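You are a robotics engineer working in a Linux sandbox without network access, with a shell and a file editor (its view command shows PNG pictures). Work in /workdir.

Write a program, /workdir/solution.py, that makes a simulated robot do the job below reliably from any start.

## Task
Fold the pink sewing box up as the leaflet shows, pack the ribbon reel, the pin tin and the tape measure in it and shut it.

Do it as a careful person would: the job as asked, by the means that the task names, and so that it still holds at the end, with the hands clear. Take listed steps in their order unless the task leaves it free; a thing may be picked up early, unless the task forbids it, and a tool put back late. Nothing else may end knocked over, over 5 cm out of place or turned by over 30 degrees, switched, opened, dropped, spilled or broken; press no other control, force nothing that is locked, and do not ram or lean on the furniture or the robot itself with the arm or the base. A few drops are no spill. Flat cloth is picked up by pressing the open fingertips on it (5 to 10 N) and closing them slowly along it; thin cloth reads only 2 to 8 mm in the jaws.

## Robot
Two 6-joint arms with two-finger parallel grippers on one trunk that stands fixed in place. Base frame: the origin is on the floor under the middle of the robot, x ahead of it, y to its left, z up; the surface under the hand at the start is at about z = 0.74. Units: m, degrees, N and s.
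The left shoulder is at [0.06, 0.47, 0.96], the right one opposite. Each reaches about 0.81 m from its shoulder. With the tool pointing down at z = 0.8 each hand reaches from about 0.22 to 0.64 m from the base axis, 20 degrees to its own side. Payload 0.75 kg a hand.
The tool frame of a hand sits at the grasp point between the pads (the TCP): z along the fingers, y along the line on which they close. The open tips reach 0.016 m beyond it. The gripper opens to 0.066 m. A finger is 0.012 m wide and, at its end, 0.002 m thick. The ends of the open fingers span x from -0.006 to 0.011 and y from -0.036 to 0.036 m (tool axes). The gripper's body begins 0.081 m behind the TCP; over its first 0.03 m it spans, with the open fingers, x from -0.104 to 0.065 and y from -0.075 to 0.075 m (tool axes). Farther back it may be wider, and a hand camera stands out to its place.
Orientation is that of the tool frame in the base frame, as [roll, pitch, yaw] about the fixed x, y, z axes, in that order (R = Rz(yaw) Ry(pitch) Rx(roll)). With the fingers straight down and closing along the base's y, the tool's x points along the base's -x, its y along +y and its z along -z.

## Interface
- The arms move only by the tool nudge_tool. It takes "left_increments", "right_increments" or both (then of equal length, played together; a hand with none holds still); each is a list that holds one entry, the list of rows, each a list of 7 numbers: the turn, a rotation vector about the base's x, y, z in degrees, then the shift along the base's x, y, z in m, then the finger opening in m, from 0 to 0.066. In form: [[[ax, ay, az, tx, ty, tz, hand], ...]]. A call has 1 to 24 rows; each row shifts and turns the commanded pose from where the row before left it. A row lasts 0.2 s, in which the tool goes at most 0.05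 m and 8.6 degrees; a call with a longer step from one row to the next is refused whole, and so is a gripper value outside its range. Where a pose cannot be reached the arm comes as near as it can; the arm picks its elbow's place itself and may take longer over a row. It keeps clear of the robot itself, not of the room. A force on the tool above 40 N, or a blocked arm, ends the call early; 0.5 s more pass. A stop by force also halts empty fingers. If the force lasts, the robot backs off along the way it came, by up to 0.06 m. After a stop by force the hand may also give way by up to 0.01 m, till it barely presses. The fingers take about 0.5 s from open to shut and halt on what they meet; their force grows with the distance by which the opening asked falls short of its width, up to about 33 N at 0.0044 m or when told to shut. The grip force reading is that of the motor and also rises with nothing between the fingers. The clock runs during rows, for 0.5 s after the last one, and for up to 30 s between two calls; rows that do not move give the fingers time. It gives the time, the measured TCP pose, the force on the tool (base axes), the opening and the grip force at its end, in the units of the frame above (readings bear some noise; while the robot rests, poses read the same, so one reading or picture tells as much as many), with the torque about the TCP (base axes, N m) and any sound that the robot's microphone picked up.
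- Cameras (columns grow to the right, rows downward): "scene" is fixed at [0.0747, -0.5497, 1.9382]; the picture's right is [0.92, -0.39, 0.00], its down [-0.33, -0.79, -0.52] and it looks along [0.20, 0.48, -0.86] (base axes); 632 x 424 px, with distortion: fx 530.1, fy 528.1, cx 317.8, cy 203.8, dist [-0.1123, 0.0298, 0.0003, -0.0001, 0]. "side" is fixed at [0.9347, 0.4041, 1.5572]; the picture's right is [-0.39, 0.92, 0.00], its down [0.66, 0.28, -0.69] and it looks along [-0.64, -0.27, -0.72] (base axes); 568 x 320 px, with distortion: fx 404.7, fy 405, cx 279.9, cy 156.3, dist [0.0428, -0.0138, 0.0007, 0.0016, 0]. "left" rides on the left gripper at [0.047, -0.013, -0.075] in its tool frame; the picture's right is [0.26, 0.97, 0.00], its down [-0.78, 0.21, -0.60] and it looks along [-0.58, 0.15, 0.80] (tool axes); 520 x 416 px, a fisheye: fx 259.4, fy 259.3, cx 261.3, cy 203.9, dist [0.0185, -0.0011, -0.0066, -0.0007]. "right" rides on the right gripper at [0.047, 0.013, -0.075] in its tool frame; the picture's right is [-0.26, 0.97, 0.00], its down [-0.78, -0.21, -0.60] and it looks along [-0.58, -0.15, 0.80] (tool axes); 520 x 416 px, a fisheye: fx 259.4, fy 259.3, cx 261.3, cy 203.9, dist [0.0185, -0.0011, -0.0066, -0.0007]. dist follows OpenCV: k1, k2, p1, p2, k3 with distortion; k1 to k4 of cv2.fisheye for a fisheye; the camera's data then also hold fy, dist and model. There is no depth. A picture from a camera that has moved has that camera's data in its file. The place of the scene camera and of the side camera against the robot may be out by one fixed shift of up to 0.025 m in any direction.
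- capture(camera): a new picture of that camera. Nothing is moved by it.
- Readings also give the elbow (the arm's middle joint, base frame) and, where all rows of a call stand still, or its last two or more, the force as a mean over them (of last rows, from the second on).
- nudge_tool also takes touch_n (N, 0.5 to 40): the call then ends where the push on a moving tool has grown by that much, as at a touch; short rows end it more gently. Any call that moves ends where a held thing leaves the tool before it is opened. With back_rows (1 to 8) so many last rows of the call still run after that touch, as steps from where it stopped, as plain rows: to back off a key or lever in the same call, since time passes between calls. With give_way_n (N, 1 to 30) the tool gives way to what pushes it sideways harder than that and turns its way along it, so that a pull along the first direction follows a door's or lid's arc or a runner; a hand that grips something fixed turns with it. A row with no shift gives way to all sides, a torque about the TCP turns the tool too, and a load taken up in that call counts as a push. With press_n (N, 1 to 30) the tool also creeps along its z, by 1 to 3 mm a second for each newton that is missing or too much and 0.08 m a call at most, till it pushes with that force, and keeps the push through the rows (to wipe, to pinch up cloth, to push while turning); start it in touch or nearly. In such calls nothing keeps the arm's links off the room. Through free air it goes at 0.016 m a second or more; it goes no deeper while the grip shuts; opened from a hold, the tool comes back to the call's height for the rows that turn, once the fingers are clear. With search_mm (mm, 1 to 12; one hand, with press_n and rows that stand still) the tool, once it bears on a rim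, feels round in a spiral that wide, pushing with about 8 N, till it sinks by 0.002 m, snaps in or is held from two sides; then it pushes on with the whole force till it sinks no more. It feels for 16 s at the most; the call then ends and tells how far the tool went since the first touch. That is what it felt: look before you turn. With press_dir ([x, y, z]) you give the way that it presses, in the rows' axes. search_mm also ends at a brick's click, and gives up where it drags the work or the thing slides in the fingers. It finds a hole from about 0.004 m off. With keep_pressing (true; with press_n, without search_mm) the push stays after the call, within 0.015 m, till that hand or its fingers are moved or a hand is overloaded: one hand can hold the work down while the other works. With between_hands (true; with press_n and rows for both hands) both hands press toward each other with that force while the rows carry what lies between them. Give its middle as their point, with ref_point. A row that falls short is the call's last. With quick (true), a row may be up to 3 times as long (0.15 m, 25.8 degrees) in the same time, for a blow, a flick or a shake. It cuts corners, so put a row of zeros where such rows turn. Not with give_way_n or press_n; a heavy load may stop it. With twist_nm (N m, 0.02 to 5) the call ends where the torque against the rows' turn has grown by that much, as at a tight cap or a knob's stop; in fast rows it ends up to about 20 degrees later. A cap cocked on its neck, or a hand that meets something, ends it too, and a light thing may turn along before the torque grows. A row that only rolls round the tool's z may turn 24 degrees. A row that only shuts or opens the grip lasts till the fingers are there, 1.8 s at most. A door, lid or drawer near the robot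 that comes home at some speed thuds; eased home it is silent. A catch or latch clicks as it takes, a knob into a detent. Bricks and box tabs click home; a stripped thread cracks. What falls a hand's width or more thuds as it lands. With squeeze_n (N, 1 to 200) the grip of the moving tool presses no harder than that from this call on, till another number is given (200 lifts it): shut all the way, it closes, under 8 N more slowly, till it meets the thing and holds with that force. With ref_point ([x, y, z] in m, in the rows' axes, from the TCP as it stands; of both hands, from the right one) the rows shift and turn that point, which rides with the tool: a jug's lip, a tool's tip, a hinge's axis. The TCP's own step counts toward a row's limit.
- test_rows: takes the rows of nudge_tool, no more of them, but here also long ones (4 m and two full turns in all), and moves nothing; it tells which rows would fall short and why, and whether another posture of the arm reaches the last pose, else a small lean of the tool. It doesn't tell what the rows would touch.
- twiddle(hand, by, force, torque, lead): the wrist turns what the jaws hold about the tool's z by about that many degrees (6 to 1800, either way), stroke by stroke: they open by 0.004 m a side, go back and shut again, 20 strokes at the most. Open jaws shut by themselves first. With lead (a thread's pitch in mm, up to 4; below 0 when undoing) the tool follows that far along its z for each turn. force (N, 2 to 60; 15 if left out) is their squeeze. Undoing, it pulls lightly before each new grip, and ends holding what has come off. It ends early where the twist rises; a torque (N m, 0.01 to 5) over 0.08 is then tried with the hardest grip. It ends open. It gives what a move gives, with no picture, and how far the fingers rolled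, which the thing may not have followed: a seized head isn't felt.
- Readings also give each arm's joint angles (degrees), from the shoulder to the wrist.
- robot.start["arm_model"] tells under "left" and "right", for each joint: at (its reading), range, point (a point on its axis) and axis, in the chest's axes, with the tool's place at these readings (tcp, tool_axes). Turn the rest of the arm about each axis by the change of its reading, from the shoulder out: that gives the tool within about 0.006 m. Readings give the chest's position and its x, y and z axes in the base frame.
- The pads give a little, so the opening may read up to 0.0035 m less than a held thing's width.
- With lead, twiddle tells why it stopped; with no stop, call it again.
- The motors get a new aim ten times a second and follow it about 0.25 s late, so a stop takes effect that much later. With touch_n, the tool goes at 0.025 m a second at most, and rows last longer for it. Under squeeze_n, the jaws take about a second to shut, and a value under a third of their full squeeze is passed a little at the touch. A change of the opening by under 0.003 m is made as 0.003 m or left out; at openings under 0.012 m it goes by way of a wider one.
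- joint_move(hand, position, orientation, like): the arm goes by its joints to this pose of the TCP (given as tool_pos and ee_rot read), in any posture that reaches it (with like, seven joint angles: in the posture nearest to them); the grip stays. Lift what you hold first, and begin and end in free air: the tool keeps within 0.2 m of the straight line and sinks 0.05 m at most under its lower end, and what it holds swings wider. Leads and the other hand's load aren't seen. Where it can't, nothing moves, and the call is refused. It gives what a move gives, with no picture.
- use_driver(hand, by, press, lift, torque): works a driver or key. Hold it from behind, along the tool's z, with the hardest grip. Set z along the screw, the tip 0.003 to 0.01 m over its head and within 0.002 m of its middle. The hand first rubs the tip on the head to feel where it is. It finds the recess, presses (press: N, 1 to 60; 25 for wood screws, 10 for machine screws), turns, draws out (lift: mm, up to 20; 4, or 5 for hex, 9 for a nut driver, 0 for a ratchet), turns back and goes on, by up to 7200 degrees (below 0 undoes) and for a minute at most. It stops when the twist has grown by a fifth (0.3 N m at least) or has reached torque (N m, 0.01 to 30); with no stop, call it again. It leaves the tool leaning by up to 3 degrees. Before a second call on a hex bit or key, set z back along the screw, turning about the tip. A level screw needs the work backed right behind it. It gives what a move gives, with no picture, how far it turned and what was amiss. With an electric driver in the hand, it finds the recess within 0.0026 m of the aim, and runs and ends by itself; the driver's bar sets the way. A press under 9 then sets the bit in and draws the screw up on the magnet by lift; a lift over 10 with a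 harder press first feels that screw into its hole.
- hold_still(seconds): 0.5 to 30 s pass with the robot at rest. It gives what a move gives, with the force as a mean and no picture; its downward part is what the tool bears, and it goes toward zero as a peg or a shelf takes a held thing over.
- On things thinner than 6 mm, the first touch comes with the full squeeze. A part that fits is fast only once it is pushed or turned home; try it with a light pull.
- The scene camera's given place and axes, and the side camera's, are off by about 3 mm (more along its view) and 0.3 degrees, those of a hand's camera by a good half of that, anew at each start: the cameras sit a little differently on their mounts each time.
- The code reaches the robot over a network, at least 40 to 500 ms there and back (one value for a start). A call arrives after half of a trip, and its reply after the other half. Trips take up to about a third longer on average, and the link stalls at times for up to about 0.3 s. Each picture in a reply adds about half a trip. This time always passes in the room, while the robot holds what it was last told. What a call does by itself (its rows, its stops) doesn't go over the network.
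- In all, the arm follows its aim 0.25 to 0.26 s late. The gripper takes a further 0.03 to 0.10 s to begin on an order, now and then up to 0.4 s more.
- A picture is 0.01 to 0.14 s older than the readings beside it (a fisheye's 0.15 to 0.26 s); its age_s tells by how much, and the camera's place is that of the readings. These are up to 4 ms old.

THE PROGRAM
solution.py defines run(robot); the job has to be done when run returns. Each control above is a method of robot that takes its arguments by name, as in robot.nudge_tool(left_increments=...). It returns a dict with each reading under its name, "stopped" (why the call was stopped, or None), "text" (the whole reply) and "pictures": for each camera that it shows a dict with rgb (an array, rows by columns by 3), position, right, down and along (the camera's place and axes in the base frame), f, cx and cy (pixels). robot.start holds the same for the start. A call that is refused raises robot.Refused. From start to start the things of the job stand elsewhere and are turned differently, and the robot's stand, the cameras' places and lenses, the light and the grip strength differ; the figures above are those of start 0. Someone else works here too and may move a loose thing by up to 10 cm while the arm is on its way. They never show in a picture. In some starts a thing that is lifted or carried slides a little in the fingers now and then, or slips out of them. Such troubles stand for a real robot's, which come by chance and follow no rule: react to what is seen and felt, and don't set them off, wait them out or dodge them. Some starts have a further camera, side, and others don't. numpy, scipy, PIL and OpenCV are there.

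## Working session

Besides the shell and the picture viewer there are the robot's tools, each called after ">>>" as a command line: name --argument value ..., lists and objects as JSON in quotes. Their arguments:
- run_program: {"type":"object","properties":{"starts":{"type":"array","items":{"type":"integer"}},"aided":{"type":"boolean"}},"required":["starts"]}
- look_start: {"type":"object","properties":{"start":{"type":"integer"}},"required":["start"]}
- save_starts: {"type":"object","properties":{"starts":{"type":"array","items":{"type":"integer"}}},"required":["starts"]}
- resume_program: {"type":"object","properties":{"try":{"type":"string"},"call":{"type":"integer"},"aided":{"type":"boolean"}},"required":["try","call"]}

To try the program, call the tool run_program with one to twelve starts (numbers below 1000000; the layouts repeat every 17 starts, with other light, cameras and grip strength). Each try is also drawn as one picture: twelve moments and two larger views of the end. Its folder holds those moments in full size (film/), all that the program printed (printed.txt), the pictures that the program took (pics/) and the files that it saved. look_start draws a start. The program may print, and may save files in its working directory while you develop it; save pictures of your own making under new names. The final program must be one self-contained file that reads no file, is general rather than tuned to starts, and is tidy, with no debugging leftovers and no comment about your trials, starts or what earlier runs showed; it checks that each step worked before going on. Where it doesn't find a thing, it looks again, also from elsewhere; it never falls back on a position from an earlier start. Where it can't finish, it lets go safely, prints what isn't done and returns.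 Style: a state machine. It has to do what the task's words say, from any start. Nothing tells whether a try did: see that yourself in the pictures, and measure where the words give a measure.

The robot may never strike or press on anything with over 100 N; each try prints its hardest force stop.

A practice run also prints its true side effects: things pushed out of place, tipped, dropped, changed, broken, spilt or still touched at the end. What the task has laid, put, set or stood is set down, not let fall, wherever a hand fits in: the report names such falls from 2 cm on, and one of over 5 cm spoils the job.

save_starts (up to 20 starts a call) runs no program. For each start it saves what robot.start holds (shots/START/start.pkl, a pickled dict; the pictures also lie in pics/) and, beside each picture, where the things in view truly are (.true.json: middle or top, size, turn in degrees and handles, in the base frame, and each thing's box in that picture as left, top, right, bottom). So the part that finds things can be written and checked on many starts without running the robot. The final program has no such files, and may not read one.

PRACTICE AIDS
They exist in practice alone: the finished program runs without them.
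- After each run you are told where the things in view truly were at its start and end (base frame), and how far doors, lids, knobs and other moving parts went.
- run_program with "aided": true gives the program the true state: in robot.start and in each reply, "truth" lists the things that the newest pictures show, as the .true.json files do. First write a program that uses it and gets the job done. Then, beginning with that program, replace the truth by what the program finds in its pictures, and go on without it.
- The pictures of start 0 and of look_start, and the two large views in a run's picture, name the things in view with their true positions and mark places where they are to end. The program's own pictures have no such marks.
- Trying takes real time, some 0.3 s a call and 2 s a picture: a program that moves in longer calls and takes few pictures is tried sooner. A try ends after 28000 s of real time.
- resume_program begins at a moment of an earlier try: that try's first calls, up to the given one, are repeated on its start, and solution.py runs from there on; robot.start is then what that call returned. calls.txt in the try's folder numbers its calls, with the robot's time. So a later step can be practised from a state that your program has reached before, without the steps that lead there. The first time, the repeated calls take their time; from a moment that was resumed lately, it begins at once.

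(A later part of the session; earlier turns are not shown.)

```bash
cd /workdir; cat dev/steps2.py dev/e15.py dev/e19.py dev/e20.py
```

```text
NAMES={'front wall':'front','wall top':'top','inner wall':'inner','back wall':'back','lid':'lid','lid flap':'flap'}
for k,n in ((-1,'left'),(1,'right')): NAMES.update({n+' side':('side',k),n+' front ear':('fear',k),n+' back ear':('bear',k),n+' lid wing':('wing',k)})
def see(g,tag,cams=('scene',),**guess):
    g.ang.update(guess)
    if g.mock: return
    for c in cams: g.snap(c,tag)
    for n,t in g.truth.items():
        if n[16:] in NAMES: g.ang[NAMES[n[16:]]]=t['now']
    b=g.truth['pink sewing box']; g.cal.moved(b['centre'][0]-0.003,b['centre'][1]-0.003,rad(b['yaw']-0.5)); g.angles('see '+tag)
def say(g,h,t):
    a=g.arm[h]; P_(t,tipuv(g,h).round(1),'err',np.round(g.B.T@(a.pose()[0]-a.goal()[0])*1000,1),g.last[h+'_opening'],g.last[h+'_grip_force'],np.round(g.B.T@g.last[h+'_wrist_force']),end=' '); g.angles()
def front(g,N=10):
    g.mark('front'); h='right'; L=104
    park(g,h); e=Edge(g,h,[(0,-200.5),(-15,-200.5)],-90,24,[(10,0),(-20,60),(-118,88)],skip=(('fear',1),('fear',-1))); hold(g,'left',[(0,20),(0,40),(0,60)],0.04,e.keys); e.land()
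    e.move([e.at(10,0,F=-2*Z),e.at(0,0,step=0.003),e.at(0,0,F=-N*e.D-Z,n=3)],brace=0.6*N); e.say('push'); e.ds=e.now()[0]
    e.move([e.arc(L,th,L,N,step=0.004) for th in (5,10,15,18)]+[dict(n=6)]); e.say(18)
    e.move([e.arc(L,th,L,N/3,step=0.012) for th in (14,10)]+[e.at(14,14,F=[0,0,0]),e.at(12,0,F=-2*Z,step=0.005)],brace=2); e.say('off')
    e.move([e.at(-3,0,step=0.003,F=-3*e.D-Z)]); e.say('in')
    e.move([e.ramp(L,*k,step=0.005) for k in ((12,7,4),(22,10,4),(35,14,3))]); e.say(35)
    e.move([e.ramp(L,*k,step=0.01) for k in ((50,16,2),(70,16,1),(95,16,0))]+[dict(n=10)]); e.say(95)
    e.move([e.ramp(L,th,16,0,step=0.02) for th in (75,55,35)]+[e.at(0,60,F=[0,0,0])],brace=0); e.say('off')
    release(g,'left'); g.dz={'right':e.dz}; park(g,h); see(g,'front',('scene','left','right'),front=47,top=7)
def shift(g,goal,N=10):
    g.mark('shift'); cur=g.cal.boxes[-1].copy(); d=np.array(goal)-cur; e=unit([*d[:2],0])
    def pose(t,az,f=0):
        w=at(g.W(0,0,3),g.O(t,az,az-180),0,6*(t>0)); T=Rz(f*d[2]); return dict(p=g.c+T@(w['p']-g.c)+[*(f*d[:2]),0],R=T@w['R'])
    dd=g.B.T@(shoulder('left')-g.c); az0=np.degrees(np.arctan2(dd[1],dd[0]))
    o=choose(g,'left',[(t*0.1+abs(a)*0.04,t,az0+a) for t in range(0,40,5) for a in range(-60,61,15)],lambda *o:[key(pose(*o,f),0.05) for f in (0,1)],tag='shift',skip=list(PANELS)[1:])
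    w=pose(*o); arrive(g,'left',dict(w,p=w['p']+0.014*Z),0.05); g.move(left=[dict(w,step=0.005),dict(F=[0,0,-N],n=2)],still=1)
    g.move(left=[dict(pose(*o,f),F=0.5*N*e-N*Z,step=0.01) for f in (0.25,0.5,0.75,1)]+[dict(F=-N*Z)],turn=2,still=1); g.cal.moved(*goal); release(g,'left'); see(g,'shift',('scene','left'))
def need(g,ok,what):
    if not g.mock and not ok: raise Fault(what)
def knee(g,top=112):
    g.mark('knee'); h='left'; f0=g.ang['front']; park(g,'right')
    def grip(u,t,flip,off,fw,T,back=0,**k):
        d=np.array([np.sin(rad(t)),np.cos(rad(t)),0]); w=on_panel(g,'inner',dict(front=fw,top=0.85*T,inner=0.15*T),u-back*d[0],-185-back*d[1],0,d,flip,**k); w['p']+=off*g.B[:,1]/1000; return w
    z0=spot('inner',g.ang,0,-185); fw=np.degrees(np.arcsin((z0[2]-40)/49.2)); v0=z0[1]-spot('inner',dict(front=fw,top=0.85*(90-fw),inner=0.15*(90-fw)),0,-185)[1]
    path=[(fw,90-fw),(25,80),(12,100),(6,top)]
    o=choose(g,h,[(t*0.1+abs(u-0.4*t)*0.1+(off-v0)*0.2,u,t,f,off) for u in (-10,0,10) for t in range(0,36,5) for f in (1,-1) for off in (v0,v0+8,v0+15)],lambda *o:[key(grip(*o,*path[0],25),0.06)]+[key(grip(*o,*k),0) for k in path],tag='knee',skip=('front','top','inner'))
    arrive(g,h,grip(*o,*path[0],25),0.06); g.move(left=[grip(*o,*path[0],step=0.01),dict(g=0,n=4)],still=2); say(g,h,'pinched'); need(g,g.last['left_opening']>0.001,'pinch')
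    g.move(left=[grip(*o,*k,F=-6*Z,step=0.008) for k in path[1:]]+[dict(n=12)],turn=4); say(g,h,'twisted'); g.snap('scene','twisted')
    g.move(left=[grip(*o,14,92,F=[0,0,0]),grip(*o,28,60),dict(g=0.04,n=3),grip(*o,28,60,30)],turn=6); g.cal.moved(*(g.cal.boxes[-1]+[*(o[3]*g.B[:2,1]/1000),0]))
    g.move(left=[up(g,h,0.9)]); see(g,'knee',('scene','left'),front=23,top=60,inner=6)
def wrap(g,FW=86):
    g.mark('wrap'); dz=g.dz['right']; h='right'; D=-g.B[:,1]; axis=np.cross(Z,D)
    def pose(t,u,fw,s,out,gap,**k):
        """the outer fingertip s up the front wall, the inner one over the inner wall"""
        R=rv(rad(out)*axis)@g.O(t,180,0); return dict(at(g.W(*spot('front',dict(front=fw),u,-96.5-s,0))+dz*Z/1000,R,(gap/2)*np.sign(R[:,1]@D),6),g=gap/1000,**k)
    stages={'vee':[(15,72,55,44),(22,50,55,44),(35,41,55,44)],'up':[(55,39,55,44),(72,39,55,46),(FW,39,52,56)],'roll':[(FW,39,38,46),(FW,39,15,37)],'over':[(FW,37,2,34),(FW+1,30,2,32)],'down':[(FW+3,20,2,30),(90,7,2,30)]}
    poses=lambda t,u:[(w['p'],w['R'],w['g']) for k in stages.values() for w in (pose(t,u,*k[0]),pose(t,u,*k[-1]))]
    t,u=choose(g,h,[(abs(t-15)*0.1+abs(u)*0.05,t,u) for t in range(0,46,5) for u in (0,-20)],poses,tag='wrap',skip=(('fear',1),('fear',-1),'front','top','inner'))
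    hold(g,'left',[(0,55),(0,70),(20,70),(0,82)],0.03,poses(t,u),N=16); w=pose(t,u,*stages['vee'][0]); arrive(g,h,dict(p=w['p']-0.02*w['R'][:,2],R=w['R']),w['g'])
    for name,k in stages.items():
        g.move(right=[pose(t,u,*x,step=0.007,F=[0,0,0] if name=='vee' else -3*D if x[2]>50 else -1*D-6*Z) for x in k],still=2,turn=4); say(g,h,name)
        need(g,name!='over' or g.arm[h].pose()[0][2]-g.arm[h].goal()[0][2]<0.014,'propped')
    g.mark('pinch')
    for it in range(5):
        if it: g.move(right=[dict(g=0.03,n=2),pose(t,u,90,7,2,30,F=-3*Z,step=0.004)],still=1)
        for k in range(3):
            e=tipuv(g,h,0,6)[2]-dz-8.5; say(g,h,'low')
            if e<2.5: break
            g.move(right=[dict(track=True,F=-(4+3*k)*Z)],still=2)
        z=tipuv(g,h,0,6)[2]
        def mid(v,out): return at(g.W(u,v,z),rv(rad(out)*axis)@g.O(t,180,0),0,6)
        g.move(right=[dict(mid(-90,2),g=0.012,n=3,F=[0,0,0]),dict(g=0)],still=4); say(g,h,'shut'); g.show('',[h])
        if g.last['right_opening']<0.0098: break
        if g.last['right_opening']>0.0135: g.move(right=[mid(-91,9)],turn=2,still=3); say(g,h,'rolled'); g.show('',[h])
    v=tipuv(g,h,0,6)[1]; R=g.O(t,180,0)
    def over(z,**k): return dict(at(g.W(u,v,z+dz),R,0,6),**k)
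    for it,N in enumerate((12,12,16,9)):
        if it: g.move(right=[dict(g=0.02,n=2,F=[0,0,0]),over(24)],still=1); g.move(right=[dict(g=0,n=3)],still=2,squeeze_n=200); say(g,h,'again')
        rep=g.move(right=[dict(g=0,n=3,F=-4*Z),over(5,F=-16*Z,step=0.003,track=True)],still=5,squeeze_n=N); say(g,h,('slid',N))
        if 'click' in rep['text'] or g.mock: break
    g.move(right=[dict(g=0.025,n=2,F=[0,0,0])],squeeze_n=200); g.go(right=[over(18)]); see(g,'wrapped',('scene','left'),front=90,top=90,inner=90)
    if g.mock: g.ang.update({(n,k):90 for n in('side','fear') for k in(1,-1)})
    need(g,g.ang['front']>84 and g.ang['top']+g.ang['inner']>168,'latch'); g.move(right=[dict(g=0,n=3),dict(F=-8*Z,n=2)],still=1); release(g,'left'); see(g,'held',('scene','left','right'))
LID=('back','lid','flap',('wing',1),('wing',-1))
def raise_lid(g,tilt=7.5):
    g.mark('raise'); h='left'; L=274; p0,R0=g.arm['right'].pose(); pivot=g.W(0,-98,0); T=rv(rad(tilt)*g.B[:,0])
    e=Edge(g,h,[(0,370.5),(25,370.5)],90,36,[(15,22),(-26,22),(-80,195),(-280,255)])
    g.move(right=[dict(p=pivot+T@(p0-pivot),R=T@R0,F=-3*Z)],turn=3,still=1); say(g,'right','tilted'); g.snap('scene','tilted')
    arrive(g,h,e.at(14,22),0.066,z=0.88); e.move([e.at(-26,22,step=0.01)]); e.say('under')
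    g.move(left=[e.ramp(L,th,20,2,n=3) for th in (18,24,30)],right=[dict(p=p0,R=R0,n=7,F=-8*Z)],still=1); e.say(30)
    e.move([e.ramp(L,th,20,1,step=0.025) for th in np.linspace(30,106,9)[1:]]+[dict(n=18)]); e.say(106); g.snap('scene','raised')
    e.move([e.ramp(L,th,20,0,step=0.035) for th in (90,75,60,45)]); e.say('off'); g.move(left=[up(g,h,1.02)]); see(g,'raised2',('scene','left'),back=48,lid=3)
    need(g,g.ang['back']>28,'lid')
def on_panel(g,name,ang,u,v,n,d,flip,/,**k):
    R,t=fold(name,{**g.ang,**ang}); A=g.B@R; return dict(p=g.W(*t)+A@[u,v,1.5+n]/1000,R=A@frame(d,[0,0,flip]),**k)
def holder(g): a=g.arm['right']; return [(*a.pose(),a.grip)]
def wing(g,k,top=152):
    g.mark(f'wing {k}'); h='left'; n=('wing',k)
    def grip(psi,flip,th,back=0,**kw):
        d=np.array([-k*np.sin(rad(psi)),-np.cos(rad(psi)),0]); return on_panel(g,n,{n:th},k*114-back*d[0],296-back*d[1],0,d,flip,**kw)
    o=choose(g,h,[(abs(psi-36)*0.5,psi,f) for psi in range(24,49,4) for f in (1,-1)],lambda *o:[key(grip(*o,th),0.01) for th in (0,40,80,120,top)]+[key(grip(*o,0,35),0.05)],holder(g),tag='wing',skip=LID)
    arrive(g,h,grip(*o,0,35),0.05); g.go(left=[grip(*o,0)],step=0.015); g.move(left=[dict(g=0,n=3)],still=2); say(g,h,'pinched'); need(g,g.last['left_opening']>0.001,'pinch')
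    g.move(left=[grip(*o,th) for th in np.linspace(0,130,9)]+[dict(n=2)],turn=7); say(g,h,130)
    for th in (140,146,top): g.move(left=[grip(*o,th)],turn=3,still=4); say(g,h,th)
    g.snap('scene','twisted'); g.r.hold_still(seconds=4); g.snap('left','twisted'); say(g,h,'held')
    g.move(left=[grip(*o,th) for th in np.linspace(top,88,5)]+[dict(g=0.02,n=3),grip(*o,88,40)],turn=8); g.ang[n]=88; see(g,'wing1')
def flap(g,top=122):
    g.mark('flap'); h='left'; b0=g.ang['back']; l0=g.ang['lid']; d=[0,-1,0]
    def grip(u,flip,low,th,back=0,f=None,**kw):
        f=th/top if f is None else f; return on_panel(g,'flap',{'flap':th,'back':b0+(low-b0)*f,'lid':l0+3*f},u,354+back,0,d,flip,**kw)
    o=choose(g,h,[(abs(low-22)*0.1,0,f,low) for low in range(10,40,4) for f in (1,-1)],lambda *o:[key(grip(*o,th),0.01) for th in (0,40,80,top)]+[key(grip(*o,0,35),0.05)],holder(g),tag='flap',skip=LID)
    arrive(g,h,grip(*o,0,35),0.05); g.go(left=[grip(*o,0)],step=0.015); g.move(left=[dict(g=0,n=3)],still=2); say(g,h,'pinched'); need(g,g.last['left_opening']>0.001,'pinch')
    g.move(left=[grip(*o,th) for th in np.linspace(0,top,9)]+[dict(n=15)],turn=7); say(g,h,'twisted'); g.snap('scene','twisted')
    g.move(left=[grip(*o,98,0,0.5),grip(*o,72,0,0),dict(g=0.02,n=3),grip(*o,72,35,0)],turn=8); see(g,'flap1',flap=70)
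def shut(g,N=14,top=62):
    g.mark('shut'); b0,l0=g.ang['back'],g.ang['lid']; V=g.B[:,1]; dz=g.dz['right']
    def tilted(out,t): return rv(rad(out)*np.cross(Z,V))@g.O(t,180,0)
    def push(u,out,t,a,**k):
        b=min(a-l0,90); A={'back':b,'lid':a-b}; o=rad(out-23)
        p=spot('lid',A,u,329,0)+25*np.array([0,-np.sin(o),-np.cos(o)]) if a<113-out else spot('lid',A,u,146.2+np.interp(a,[100,150],[158,100]),0)
        return dict(at(g.W(*p)+0.002*V,tilted(out,t),0,6*(t>0)),**k)
    def poses(*o): return [key(push(*o,a),0) for a in (b0+l0-8,90,120,90+top)]
    o=choose(g,'left',[(abs(out-42)*0.2+abs(t-15)*0.05+abs(u)*0.03,u,out,t) for u in (0,20,40) for out in (36,42,48) for t in range(0,41,5)],poses,tag='push',skip=LID)
    def stop(u,out,t): return at(g.W(u,-92.5,53+dz),tilted(-out,t),0,6*(t>0))
    so=choose(g,'right',[(abs(out-48)*0.2+abs(t-10)*0.03+abs(u)*0.03,u,out,t) for u in (0,-20) for out in (44,48,52) for t in range(0,41,5)],lambda *o:[key(stop(*o),0)],poses(*o)[2:],tag='stop',skip=('front','top','inner',('fear',1),('fear',-1))); w=stop(*so)
    arrive(g,'right',dict(w,p=w['p']+0.012*Z),0); g.move(right=[dict(w,step=0.004),dict(F=-N*Z,n=2)],still=1); say(g,'right','stop')
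    w=push(*o,b0+l0-3); arrive(g,'left',dict(w,p=w['p']+0.03*V),0); g.move(left=[w],step=0.015)
    for lo,hi in ((b0+l0,95),(95,120),(120,132),(132,140),(140,90+top)):
        g.move(left=[push(*o,a,step=0.015) for a in np.linspace(lo,hi,6)[1:]],still=1); say(g,'left',hi); g.snap('right',f'shut{hi}'); g.snap('scene',f'shut{hi}')
    g.ang.update(back=90,lid=top); g.mark('tuck'); tuck(g,o[2],so[2])
def tuck(g,tl,t):
    V=g.B[:,1]; dz=g.dz['right']; f0=g.ang['flap']; l0=g.ang['lid']
    def tilted(out,t): return rv(rad(out)*np.cross(Z,V))@g.O(t,180,0)
    def span(a,b,**k):
        d=a-b; return dict(at(g.W(*(a+b)/2)+dz*Z/1000,tilted(-np.degrees(np.arctan2(d[2],d[1])),t),0,6*(t>0)),g=np.linalg.norm(d)/1000,**k)
    def both(lid,flap,**k): A=dict(back=90,lid=lid,flap=flap); return span(spot('lid',A,0,329-22,-0.5),spot('flap',A,0,329+25,0),**k)
    p,R=g.arm['right'].goal(); w=both(l0-8,f0-22)
    g.move(right=[dict(F=[0,0,0],n=2),dict(p=p-0.05*R[:,2]),dict(w,p=w['p']-0.05*V+0.02*Z),dict(p=w['p']+0.01*Z),w,both(l0+4,f0-15,step=0.008)],still=1); say(g,'right','on lid')
    g.move(left=[dict(p=g.arm['left'].goal()[0]+0.025*Z),at(g.W(0,130,80),tilted(22,tl),0,6*(tl>0)),at(g.W(0,125,32),tilted(22,tl),0,6*(tl>0))]); see(g,'handed',('scene','left','right'))
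    g.go(left=[at(g.W(0,101,32),tilted(22,tl),0,6*(tl>0))],step=0.008); say(g,'left','behind')
    g.move(right=[both(l0+4,f,F=V*n,step=0.005) for f,n in ((f0,1),(85,4),(108,8))],left=[dict(F=-7*V,n=8)],turn=4,still=1); say(g,'right','bent'); g.snap('scene','bent')
    g.move(right=[both(a,108,step=0.006) for a in (72,77,81.5)],still=1); say(g,'right','tucked'); g.snap('scene','tucked'); g.snap('right','tucked')
    def last(lid,**k): return span(spot('lid',dict(back=90,lid=lid),0,329-22,-0.5),np.array([0,-108,56]),**k)
    g.move(right=[last(82,F=[0,0,0],n=3),last(90,F=-6*Z,step=0.004),dict(F=-14*Z,n=2)],left=[dict(F=-3*V,n=3)],still=3); say(g,'right','pressed'); g.r.hold_still(seconds=6)
    g.move(left=[dict(F=[0,0,0]),dict(p=g.arm['left'].goal()[0]+0.02*V)]); release(g,'right'); g.ang.update(lid=90,flap=90); park(g,'left','right'); see(g,'shut',('scene','left','right'))
    g.r.hold_still(seconds=10); see(g,'later')
def run(robot):
    g=Rig(robot)
    try:
        release(g,'right'); park(g,'right'); drag(g,(0.385,0.13,rad(10)))
        precrease(g,-1); precrease(g,1)
        side(g,1); side(g,-1); park(g,'left','right'); g.snap('scene')
        g.mark('sides')
    finally: g.save()
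def again(g,sg,dz):
    h='left' if sg>0 else 'right'; L=49.5; g.mark(f'again {sg}'); park(g,h)
    e=Edge(g,h,[(sg*141,sg*v) for v in (20,40,60)],90-90*sg,16,[(-20,35),(-78,23),(-84,12),(-23,120)],skip=[(n,sg) for n in('side','fear','bear')]); hold(g,OTHER[h],[(-sg*u,-sg*v) for u,v in ((0,50),(25,50),(25,65),(45,65))],0.04,e.keys,N=14); e.dz=dz
    arrive(g,h,e.arc(L,55,40,0),0.066); e.move([e.arc(L,th,36,0,4,step=0.009) for th in (75,90,110,125,135)],brace=2); e.say(135)
    for th in (144,147,150,153,156,159):
        e.move([e.arc(L,th,38,0,6,step=0.004),dict(n=2)]); e.say(th); see(g,'over',())
        if g.ang['side',sg]>142.8 or np.linalg.norm(g.last[h+'_wrist_force'])>32: break
    g.r.hold_still(seconds=7); g.snap('scene','held'); g.angles('held')
    e.move([e.arc(L,th,38,0,step=0.012) for th in (140,125,100,75,60)]+[e.at(-23,70),e.at(-23,120)],brace=0); e.say('off'); release(g,OTHER[h]); see(g,'again')
def run(robot):
    g=Rig(robot); g.ang={('side',1):80,('side',-1):80}; g.cal.moved(0.391,0.131,rad(9))
    try:
        again(g,1,4.5); again(g,-1,1.5)
        ears(g,1,top=138); see(g,'bears'); need(g,min(g.ang['bear',k] for k in (1,-1))>60,'bears'); ears(g,-1,top=132); park(g,'right'); see(g,'start'); need(g,min(g.ang['fear',k] for k in (1,-1))>60,'fears')
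        for sg in (1,-1):
            if g.ang['side',sg]<83: square(g,sg)
        see(g,'squared')
        front(g); need(g,g.ang['front']>30,'front'); knee(g); shift(g,(0.39,0.06,rad(10))); wrap(g)
        raise_lid(g); wing(g,1); wing(g,-1); flap(g); release(g,'right'); shut(g)
        g.mark('end')
    except Fault as e: P_('FAULT',e); g.snap('scene','fault')
    finally: g.save()
def run(robot):
    g=Rig(robot)
    try:
        if g.r.n<=219: wrap(g); ears(g,1,top=156,held=True); see(g,'bears')
        if g.ang.get('back',0)<30: raise_lid(g)
        for k in (1,-1):
            if g.ang.get(('wing',k),0)<30: wing(g,k)
        if g.ang.get('flap',0)<30: flap(g)
        g.mark('let go'); g.move(right=[dict(g=0.04,F=[0,0,0],n=2),up(g,'right',0.84)]); shut(g)
        g.mark('end')
    except Fault as e: P_('FAULT',e); g.snap('scene','fault')
    finally: g.save()
```

```bash
cd /workdir; cat dev/mock.py dev/vis0.py dev/cal.py dev/util.py sheet.py zoom.py; ls runs
```

```text
import sys,runpy,os,copy,numpy as np
sys.path.insert(0,'/workdir/dev')
from util import load
from scipy.spatial.transform import Rotation as Rot
os.makedirs('/tmp/mock',exist_ok=True); os.chdir('/tmp/mock')
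M=runpy.run_path('/workdir/solution.py')
from scipy.spatial import cKDTree
OFF={h:np.zeros(6) for h in ('left','right')}
def blk(x,y,z,st=10):
    a=[np.linspace(*r,max(2,int((r[1]-r[0])/st)+1)) for r in (x,y,z)]; G=np.stack(np.meshgrid(*a),-1).reshape(-1,3)
    return G[sum((G[:,i]==r[0])|(G[:,i]==r[1]) for i,r in enumerate((x,y,z)))>0]
BODY=np.vstack([blk((-35,30),(-76,76),(88,125)),blk((-112,-35),(-24,24),(112,160)),blk((30,65),(-25,25),(85,125)),blk((-32,32),(-32,32),(125,250))])
FING=np.vstack([blk((-6-21*min(z,57)/57,6+21*min(z,57)/57),(0,2+24*min(z,57)/57),(z,z+.01),8) for z in range(0,90,8)])
def cloud(h,q,w):
    p,R,A,O=M['chain'](h,q); P=np.vstack([BODY,FING+[0,w*500,0],FING*[1,-1,1]-[0,w*500,0]])*[1,1,-1]/1000+[0,0,0.016]; return p+P@R.T,O
class Robot:
    class Refused(Exception): pass
    def __init__(s,i):
        st,tr=load(i); st=dict(st); st['truth']=list(tr.values()); s.start=st; s.cur={k:v for k,v in st.items() if k!='pictures'}
        if M.get('RESUME'):
            import pickle,base64; z=pickle.loads(base64.b64decode(M['RESUME'])); st.update(z['last']); s.cur.update(z['last']); st['truth']=list(z['truth'].values()); s.cur['truth']=st['truth']
        s.cmd={h:(np.array(st[h+'_tool_pos']),M['rpy'](st[h+'_ee_rot'])) for h in ('left','right')}; s.q={h:M['qread'](st,h) for h in s.cmd}; s.n=0; s.tag=''
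        if M.get('RESUME'): s.cmd={h:z['arm'][h]['cmd'] for h in s.cmd}
    def rep(s):
        for h in s.cmd:
            p,R=M['fk'](h,s.q[h]); s.cur[h+'_tool_pos']=list(p); s.cur[h+'_ee_rot']=list(Rot.from_matrix(R).as_euler('xyz',degrees=True)); s.cur[h+'_joint angles']=list(np.insert(np.degrees(s.q[h]),2,0))
        s.cur['stopped']=None; s.cur['text']='chest axes\n'; return dict(s.cur)
    def nudge_tool(s,left_increments=None,right_increments=None,**kw):
        s.n+=1; play=np.radians([0.14,1.1,0.35,0.2,0.2,0.2])
        n=len((left_increments or right_increments)[0]); assert 1<=n<=24; warn={}
        for k in range(n):
            for h,r in (('left',left_increments),('right',right_increments)):
                if r is None: continue
                x=r[0][k]; assert len(r[0])==n
                assert np.linalg.norm(x[:3])<=8.6 and np.linalg.norm(x[3:6])<=0.05 and 0<=x[6]<=0.066,x
                p,R=s.cmd[h]; s.cmd[h]=(p+x[3:6],M['rv'](np.radians(x[:3]))@R); q=M['ik'](h,*s.cmd[h],s.q[h])
                if q is None: warn['UNREACH '+h]=1; continue
                d=np.degrees(q)
                if abs(d[4])<8 or d[1]>66 or d[4]>126 or d[4]<-105 or abs(d[3])>175 or abs(d[5])>175 or d[2]<12: warn['LIMIT '+h]=d.round()
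                s.q[h]=s.plan[h][k]; s.cur[h+'_opening']=x[6]
            C={h:cloud(h,s.q[h]+OFF[h],s.cur[h+'_opening'])[0] for h in s.q}; dd=cKDTree(C['left']).query(C['right'],distance_upper_bound=0.05)[0].min()
            if dd<0.015: warn['hands']=min(warn.get('hands',99),round(dd*1000))
            for h,c in C.items():
                z=c[:len(BODY),2].min()-0.74
                if z<0.006: warn['table '+h]=min(warn.get('table '+h,99),round(z*1000))
                z=np.maximum(c[:,0]-0.175,c[:,2]-0.833).min()
                if z<0.004: warn['platform '+h]=min(warn.get('platform '+h,99),round(z*1000))
        if warn and (s.tag,str(warn))!=getattr(s,'lw',0): print(s.n,s.tag,warn); s.lw=(s.tag,str(warn))
        s.cur['time_s']=round(s.cur['time_s']+0.2*n+0.7,1); return s.rep()
    def capture(s,camera): return dict(pictures={camera:s.start['pictures'].get(camera,s.start['pictures']['scene'])},truth=s.start['truth'],text='')
    def hold_still(s,seconds): return s.rep()
for i in sys.argv[1:]:
    r=Robot(int(i)%17); r.mock=True; r.OFF=OFF; M['run'](r); print('start',i,'calls',r.n,'time',r.cur['time_s'])
from scipy.ndimage import map_coordinates
def project(cam,P,pose=None):
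    o,C=pose if pose is not None else cam_pose(cam)
    x,y,z=np.moveaxis((np.asarray(P,float)-o)@C,-1,0); k=cam['dist']
    if cam['model']=='fisheye':
        r=np.hypot(x,y)+1e-12; t=np.arctan2(r,z); t2=t*t
        td=t*(1+t2*(k[0]+t2*(k[1]+t2*(k[2]+t2*k[3])))); a=x/r*td; b=y/r*td; bad=t>1.3
    else:
        a=x/z; b=y/z; r2=a*a+b*b; g=1+r2*(k[0]+r2*(k[1]+r2*k[4]))
        a,b=a*g+2*k[2]*a*b+k[3]*(r2+2*a*a), b*g+k[2]*(r2+2*b*b)+2*k[3]*a*b; bad=(z<=0)|(r2>1.2)
    uv=np.stack([cam['cx']+cam['f']*a,cam['cy']+cam['fy']*b],-1); uv[bad]=-1e4
    return uv
def cam_pose(cam):
    C=np.stack([cam['right'],cam['down'],cam['along']],1).astype(float); u,_,vt=np.linalg.svd(C)
    return np.array(cam['position'],float),u@vt
def pinkness(cam):
    if 'm' not in cam:
        c=cv2.GaussianBlur(cam['rgb'].astype(np.float32),(0,0),0.7)+3
        cam['m']=np.log(c[...,0]*c[...,2]/c[...,1]**2); cam['v']=c.max(2); cam['bg']=np.log(c[...,2]/c[...,1]); cam['lg']=np.log(c[...,0])
    return cam['m']
def sample(img,uv,cval=0): return map_coordinates(img,[uv[...,1],uv[...,0]],order=1,cval=cval)
HALF=[(0,-200.5),(33,-200.5),(33,-203.3),(68.5,-203.3),(68.5,-200.2),(86.8,-200),(89.3,-153),(95,-152.6),(129.5,-152.6),(139.4,-133),(139.4,-94),(141,-93),(141,93),(139,94),(139,130),(129,150),(95,150),(90,151),(104,160),(113,170),(121,183),(126.5,197),(126.5,307),(86,323.5),(81,329),(70,370.5),(0,370.5)]
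def outline_points(half,step=0.005):
    H=np.array(half)/1000; poly=np.vstack([H,H[::-1]*[-1,1]]); P=[];N=[]
    for a,b in zip(poly[:-1],poly[1:]):
        L=np.linalg.norm(b-a)
        if L<0.012: continue
        t=(b-a)/L
        for s in np.linspace(0.004,L-0.004,max(1,int(L/step))): P.append([*(a+s*t),0]); N.append([t[1],-t[0],0])
    return np.array(P),np.array(N)
def fit_flat(cam,pose,P,N,ranges=(30,30,20,12,6,4,3,3)):
    m=pinkness(cam); o,C=pose
    for rng in ranges:
        Q=P.copy(); Q[:,2]=np.where(((o-P)*N).sum(1)>0,0.002,0.003)
        uv=project(cam,Q,(o,C)); T=np.cross([0,0,1],N)
        t=project(cam,Q+1e-3*T,(o,C))-uv; n=np.c_[t[:,1],-t[:,0]]; n/=np.linalg.norm(n,axis=1)[:,None]+1e-9
        n*=np.sign(((project(cam,Q+1e-3*N,(o,C))-uv)*n).sum(1))[:,None]
        s=np.arange(-rng-3,rng+3.01,0.5); pts=uv[:,None]+s[None,:,None]*n[:,None]
        M=sample(m,pts); Vv=sample(cam['v'],pts)
        ins,out=M[:,:-12],M[:,12:]; ok=(ins>0.2)&(out<0.05)&(Vv[:,:-12]>55)&(Vv[:,12:]>55)
        gr=(M[:,4:-8]-M[:,8:-4])*ok; k=gr.argmax(1); i=np.arange(len(P)); good=gr[i,k]>0.1
        w=np.maximum(gr-0.6*gr[i,k][:,None],0)*(np.abs(np.arange(gr.shape[1])-k[:,None])<5); d=(w*s[6:-6]).sum(1)/(w.sum(1)+1e-9)
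        if good.sum()<20: return (o,C),0,99
        tgt=uv+d[:,None]*n; Qg,ng,tg=Q[good],n[good],tgt[good]
        for it in range(4):
            u0=project(cam,Qg,(o,C)); r=((tg-u0)*ng).sum(1); J=[]
            for j in range(6):
                e=np.zeros(6); e[j]=1e-5; J.append(((project(cam,Qg,(o+e[:3],rv(e[3:])@C))-u0)*ng).sum(1)/1e-5)
            J=np.array(J).T; sc=max(0.4,1.5*np.median(np.abs(r))); W=1/(1+(r/sc)**2)
            dx=np.linalg.solve(J.T@(J*W[:,None])+np.diag([1e3]*3+[50]*3)*sc**2,J.T@(W*r)); o=o+dx[:3]; C=rv(dx[3:])@C
    k=np.abs(r)<1.0; cam['obs']=(Qg[k],ng[k],tg[k])
    return (o,C),int((np.abs(r)<1.2).sum()),float(np.median(np.abs(r)))
def box_pose(t):
    return np.array([t['centre'][0],t['centre'][1],0.74]),Rz(np.radians(t['yaw']))

CREASES=[((-85,96.5),(85,96.5)),((-80,146.2),(80,146.2)),((-75,329),(75,329)),((-25,-96.5),(25,-96.5))]+[((k*a[0],a[1]),(k*b[0],b[1])) for k in (1,-1) for a,b in [((91.5,-85),(91.5,85)),((86,160),(86,318)),((100,93.2),(135,93.2)),((100,-93.2),(135,-93.2))]]
from scipy.optimize import least_squares
TABLE=0.74
def top_view(cam,pose,xs,ys,z):
    X,Y=np.meshgrid(xs,ys); uv=project(cam,np.stack([X,Y,np.full_like(X,z)],-1),pose); m=pinkness(cam)
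    seen=sample(cam['v'],uv)>60
    return np.where(seen,np.where((sample(m,uv)>0.15)&(sample(cam['bg'],uv)>-0.15),1.,-1.),0).astype(np.float32)
def locate_blank(cams):
    res=0.006; xs=np.arange(-0.1,1.0,res); ys=np.arange(-0.6,0.95,res)
    M=sum(top_view(c,cam_pose(c),xs,ys,TABLE+0.003) for c in cams).clip(-1,1)
    H=np.array(HALF)/1000; poly=np.vstack([H,H[::-1]*[-1,1]]); n=70; best=(-1e9,)
    for yaw in np.radians(np.arange(-180,180,3)):
        T=np.zeros((2*n+1,2*n+1),np.uint8); cv2.fillPoly(T,[np.round((poly@Rz(yaw)[:2,:2].T/res+n)*16).astype(np.int32)],1,shift=4)
        K=2.*T-cv2.dilate(T,np.ones((15,15),np.uint8)); S=cv2.filter2D(M,-1,K.astype(np.float32),borderType=cv2.BORDER_CONSTANT)
        j,i=np.unravel_index(S.argmax(),S.shape); best=max(best,(S[j,i]/np.abs(K).sum(),xs[i],ys[j],yaw))
    return best
def pose_info(cam,pose):
    Q,n,t=cam['obs']; o,C=pose; u0=project(cam,Q,pose); J=[]
    for j in range(6):
        e=np.zeros(6); e[j]=1e-5; J.append(((project(cam,Q,(o+e[:3],rv(e[3:])@C))-u0)*n).sum(1)/1e-5)
    J=np.array(J).T; return J.T@J/2.0**2
class Calib:
    def __init__(s,g):
        s.g=g; s.views=[]; s.x={h:np.zeros(12) for h in g.arm}; s.boxes=[]; s.PN=outline_points(HALF)
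    def camera(s,h,q,mount,x=None):
        x=s.x[h] if x is None else x; p,R=fk(h,q+x[:6]); return p+R@(mount[0]+x[6:9]),R@rv(x[9:12])@mount[1]
    def look(s,h,tag='',keep=None):
        g=s.g
        if g.mock: return True
        P,N=s.PN; k=keep(P*1000) if keep else np.ones(len(P),bool); cam=g.snap(h,tag)['pictures'][h]; q=g.arm[h].q; p,R=fk(h,q); o,C=cam_pose(cam); mount=(R.T@(o-p),R.T@C)
        o,C=s.camera(h,q,mount); pose,n,r=fit_flat(cam,(g.B.T@(o-g.c),g.B.T@C),P[k],N[k])
        P_('  look',h,tag,n,round(r,2))
        if n<50 or r>0.6: return False
        cov=np.linalg.inv(pose_info(cam,pose)+np.eye(6))+np.diag([0.0008]*3+[0.002]*3)**2
        s.views.append((h,q.copy(),mount,pose,np.linalg.cholesky(np.linalg.inv(cov)).T,len(s.boxes)-1)); s.solve(); return True
    def moved(s,x,y,yaw): s.boxes.append(np.array([x,y,yaw])); s.place()
    def place(s): b=s.boxes[-1]; s.g.c=np.array([b[0],b[1],TABLE]); s.g.B=Rz(b[2])
    def solve(s):
        sig=np.array([*np.radians([0.4,0.8,0.8,2,2,3]),*[0.0017]*3,*[0.003]*3]); b0=np.ravel(s.boxes)
        def res(z):
            x={'left':z[:12],'right':z[12:24]}; b=z[24:].reshape(-1,3); out=[z[:12]/sig,z[12:24]/sig,(z[24:]-b0)/0.2]
            for h,q,mount,(o,C),Wt,k in s.views:
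                o2,C2=s.camera(h,q,mount,x[h]); B=Rz(b[k,2]); out.append(Wt@np.r_[B.T@(o2-[*b[k,:2],TABLE])-o,logm(B.T@C2@C.T)])
            return np.concatenate(out)
        r=least_squares(res,np.r_[s.x['left'],s.x['right'],b0],x_scale=0.01,loss='soft_l1',f_scale=3); z=r.x; s.res=r.fun
        s.x={'left':z[:12],'right':z[12:24]}; s.boxes=list(z[24:].reshape(-1,3)); s.place()
        for h,a in s.g.arm.items(): a.off=s.x[h][:6].copy()
def aim(h,target,tilt,az,roll,dist):
    """hand pose whose camera looks at the target from dist away"""
    az=np.radians(az); R=rv(np.radians(tilt)*np.array([-np.sin(az),np.cos(az),0]))@Rz(np.radians(roll))@np.diag([-1.,1,-1])
    along=R@[-0.58,-0.15*SIDE[h],0.80]
    return dict(p=target-along*dist-R@[0.047,0.013*SIDE[h],-0.091],R=R)
import cv2,numpy as np,json,pickle
def project(cam,P):
    P=np.asarray(P,float); d=P-np.asarray(cam['position'])
    x=d@np.asarray(cam['right']); y=d@np.asarray(cam['down']); z=d@np.asarray(cam['along'])
    k=cam['dist']
    if cam['model']=='fisheye':
        r=np.hypot(x,y)+1e-12; t=np.arctan2(r,z); t2=t*t
        td=t*(1+t2*(k[0]+t2*(k[1]+t2*(k[2]+t2*k[3]))))
        a=x/r*td; b=y/r*td
        bad=t>1.35
    else:
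        a=x/z; b=y/z; r2=a*a+b*b; g=1+r2*(k[0]+r2*(k[1]+r2*k[4]))
        a,b=a*g+2*k[2]*a*b+k[3]*(r2+2*a*a), b*g+k[2]*(r2+2*b*b)+2*k[3]*a*b
        bad=(z<=0)|(r2>1.2)
    uv=np.stack([cam['cx']+cam['f']*a,cam['cy']+cam['fy']*b],-1)
    uv[bad]=-1e4
    return uv
def rectify(cam,c,yaw,z,ur,vr,res):
    u=np.arange(ur[0],ur[1],res); v=np.arange(vr[1],vr[0],-res)
    U,V=np.meshgrid(u,v); cs,sn=np.cos(yaw),np.sin(yaw)
    P=np.stack([c[0]+cs*U-sn*V,c[1]+sn*U+cs*V,np.full_like(U,z)],-1)
    uv=project(cam,P).astype(np.float32)
    return cv2.remap(cam['rgb'],uv[...,0],uv[...,1],cv2.INTER_CUBIC)
def load(i):
    s=pickle.load(open(f'/workdir/shots/{i}/start.pkl','rb'))
    tr={}
    for c in s['pictures']:
        for t in json.load(open(f'/workdir/shots/{i}/pics/000_{c}.true.json'))['things']: tr[t['name']]=t
    return s,tr
import sys,pickle,cv2,numpy as np,glob
run=sorted(glob.glob('/workdir/runs/*'+(sys.argv[1] if sys.argv[1]!='-' else '')+'*'))[-1]; log=pickle.load(open(run+'/log.pkl','rb'))
sel=eval(sys.argv[2]) if len(sys.argv)>2 else range(len(log)); n=int(sys.argv[3]) if len(sys.argv)>3 else 3
ims=[]
for i in sel:
    if i>=len(log): continue
    l=log[i]; im=np.zeros((424,632,3),np.uint8); a=l['pic']['rgb']; im[:a.shape[0],:a.shape[1]]=(255*(a/255.)**0.8).astype(np.uint8); cv2.putText(im,f"{i} {l['cam']} {l['tag']}",(5,20),0,0.6,(255,255,0),2); ims.append(im)
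while len(ims)%n: ims.append(ims[0]*0)
cv2.imwrite('/workdir/v/a.png',np.vstack([np.hstack(ims[i:i+n]) for i in range(0,len(ims),n)])[...,::-1])
import sys,pickle,cv2,numpy as np,glob
run=sorted(glob.glob('/workdir/runs/*'+(sys.argv[1] if sys.argv[1]!='-' else '')+'*'))[-1]; log=pickle.load(open(run+'/log.pkl','rb'))
sel=eval(sys.argv[2]); x,y,w,h,k,n=map(int,sys.argv[3:9]); ims=[]
for i in sel:
    if i>=len(log): continue
    l=log[i]; im=cv2.resize((255*(l['pic']['rgb'][y:y+h,x:x+w]/255.)**0.7).astype(np.uint8),None,fx=k,fy=k,interpolation=cv2.INTER_CUBIC); cv2.putText(im,f"{i} {l['tag']}",(5,20),0,0.6,(255,255,0),2); ims.append(im)
while len(ims)%n: ims.append(ims[0]*0)
cv2.imwrite('/workdir/v/a.png',np.vstack([np.hstack(ims[i:i+n]) for i in range(0,len(ims),n)])[...,::-1])
002_start9
003_start15
003_start26
003_start9
004_start9
005_start9
006_start18
006_start33
006_start9
007_start33
007_start9
008_start9
009_start9
010_start9
011_start9
012_start9
013_start9
014_start9
015_start9
016_start9
017_start9
018_start15
019_start15
020_start15
021_start15
022_start15
023_start15
024_start15
025_start15
026_start15
027_start15
028_start15
029_start15
030_start15
031_start15
032_start15
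033_start15
034_start15
035_start15
```

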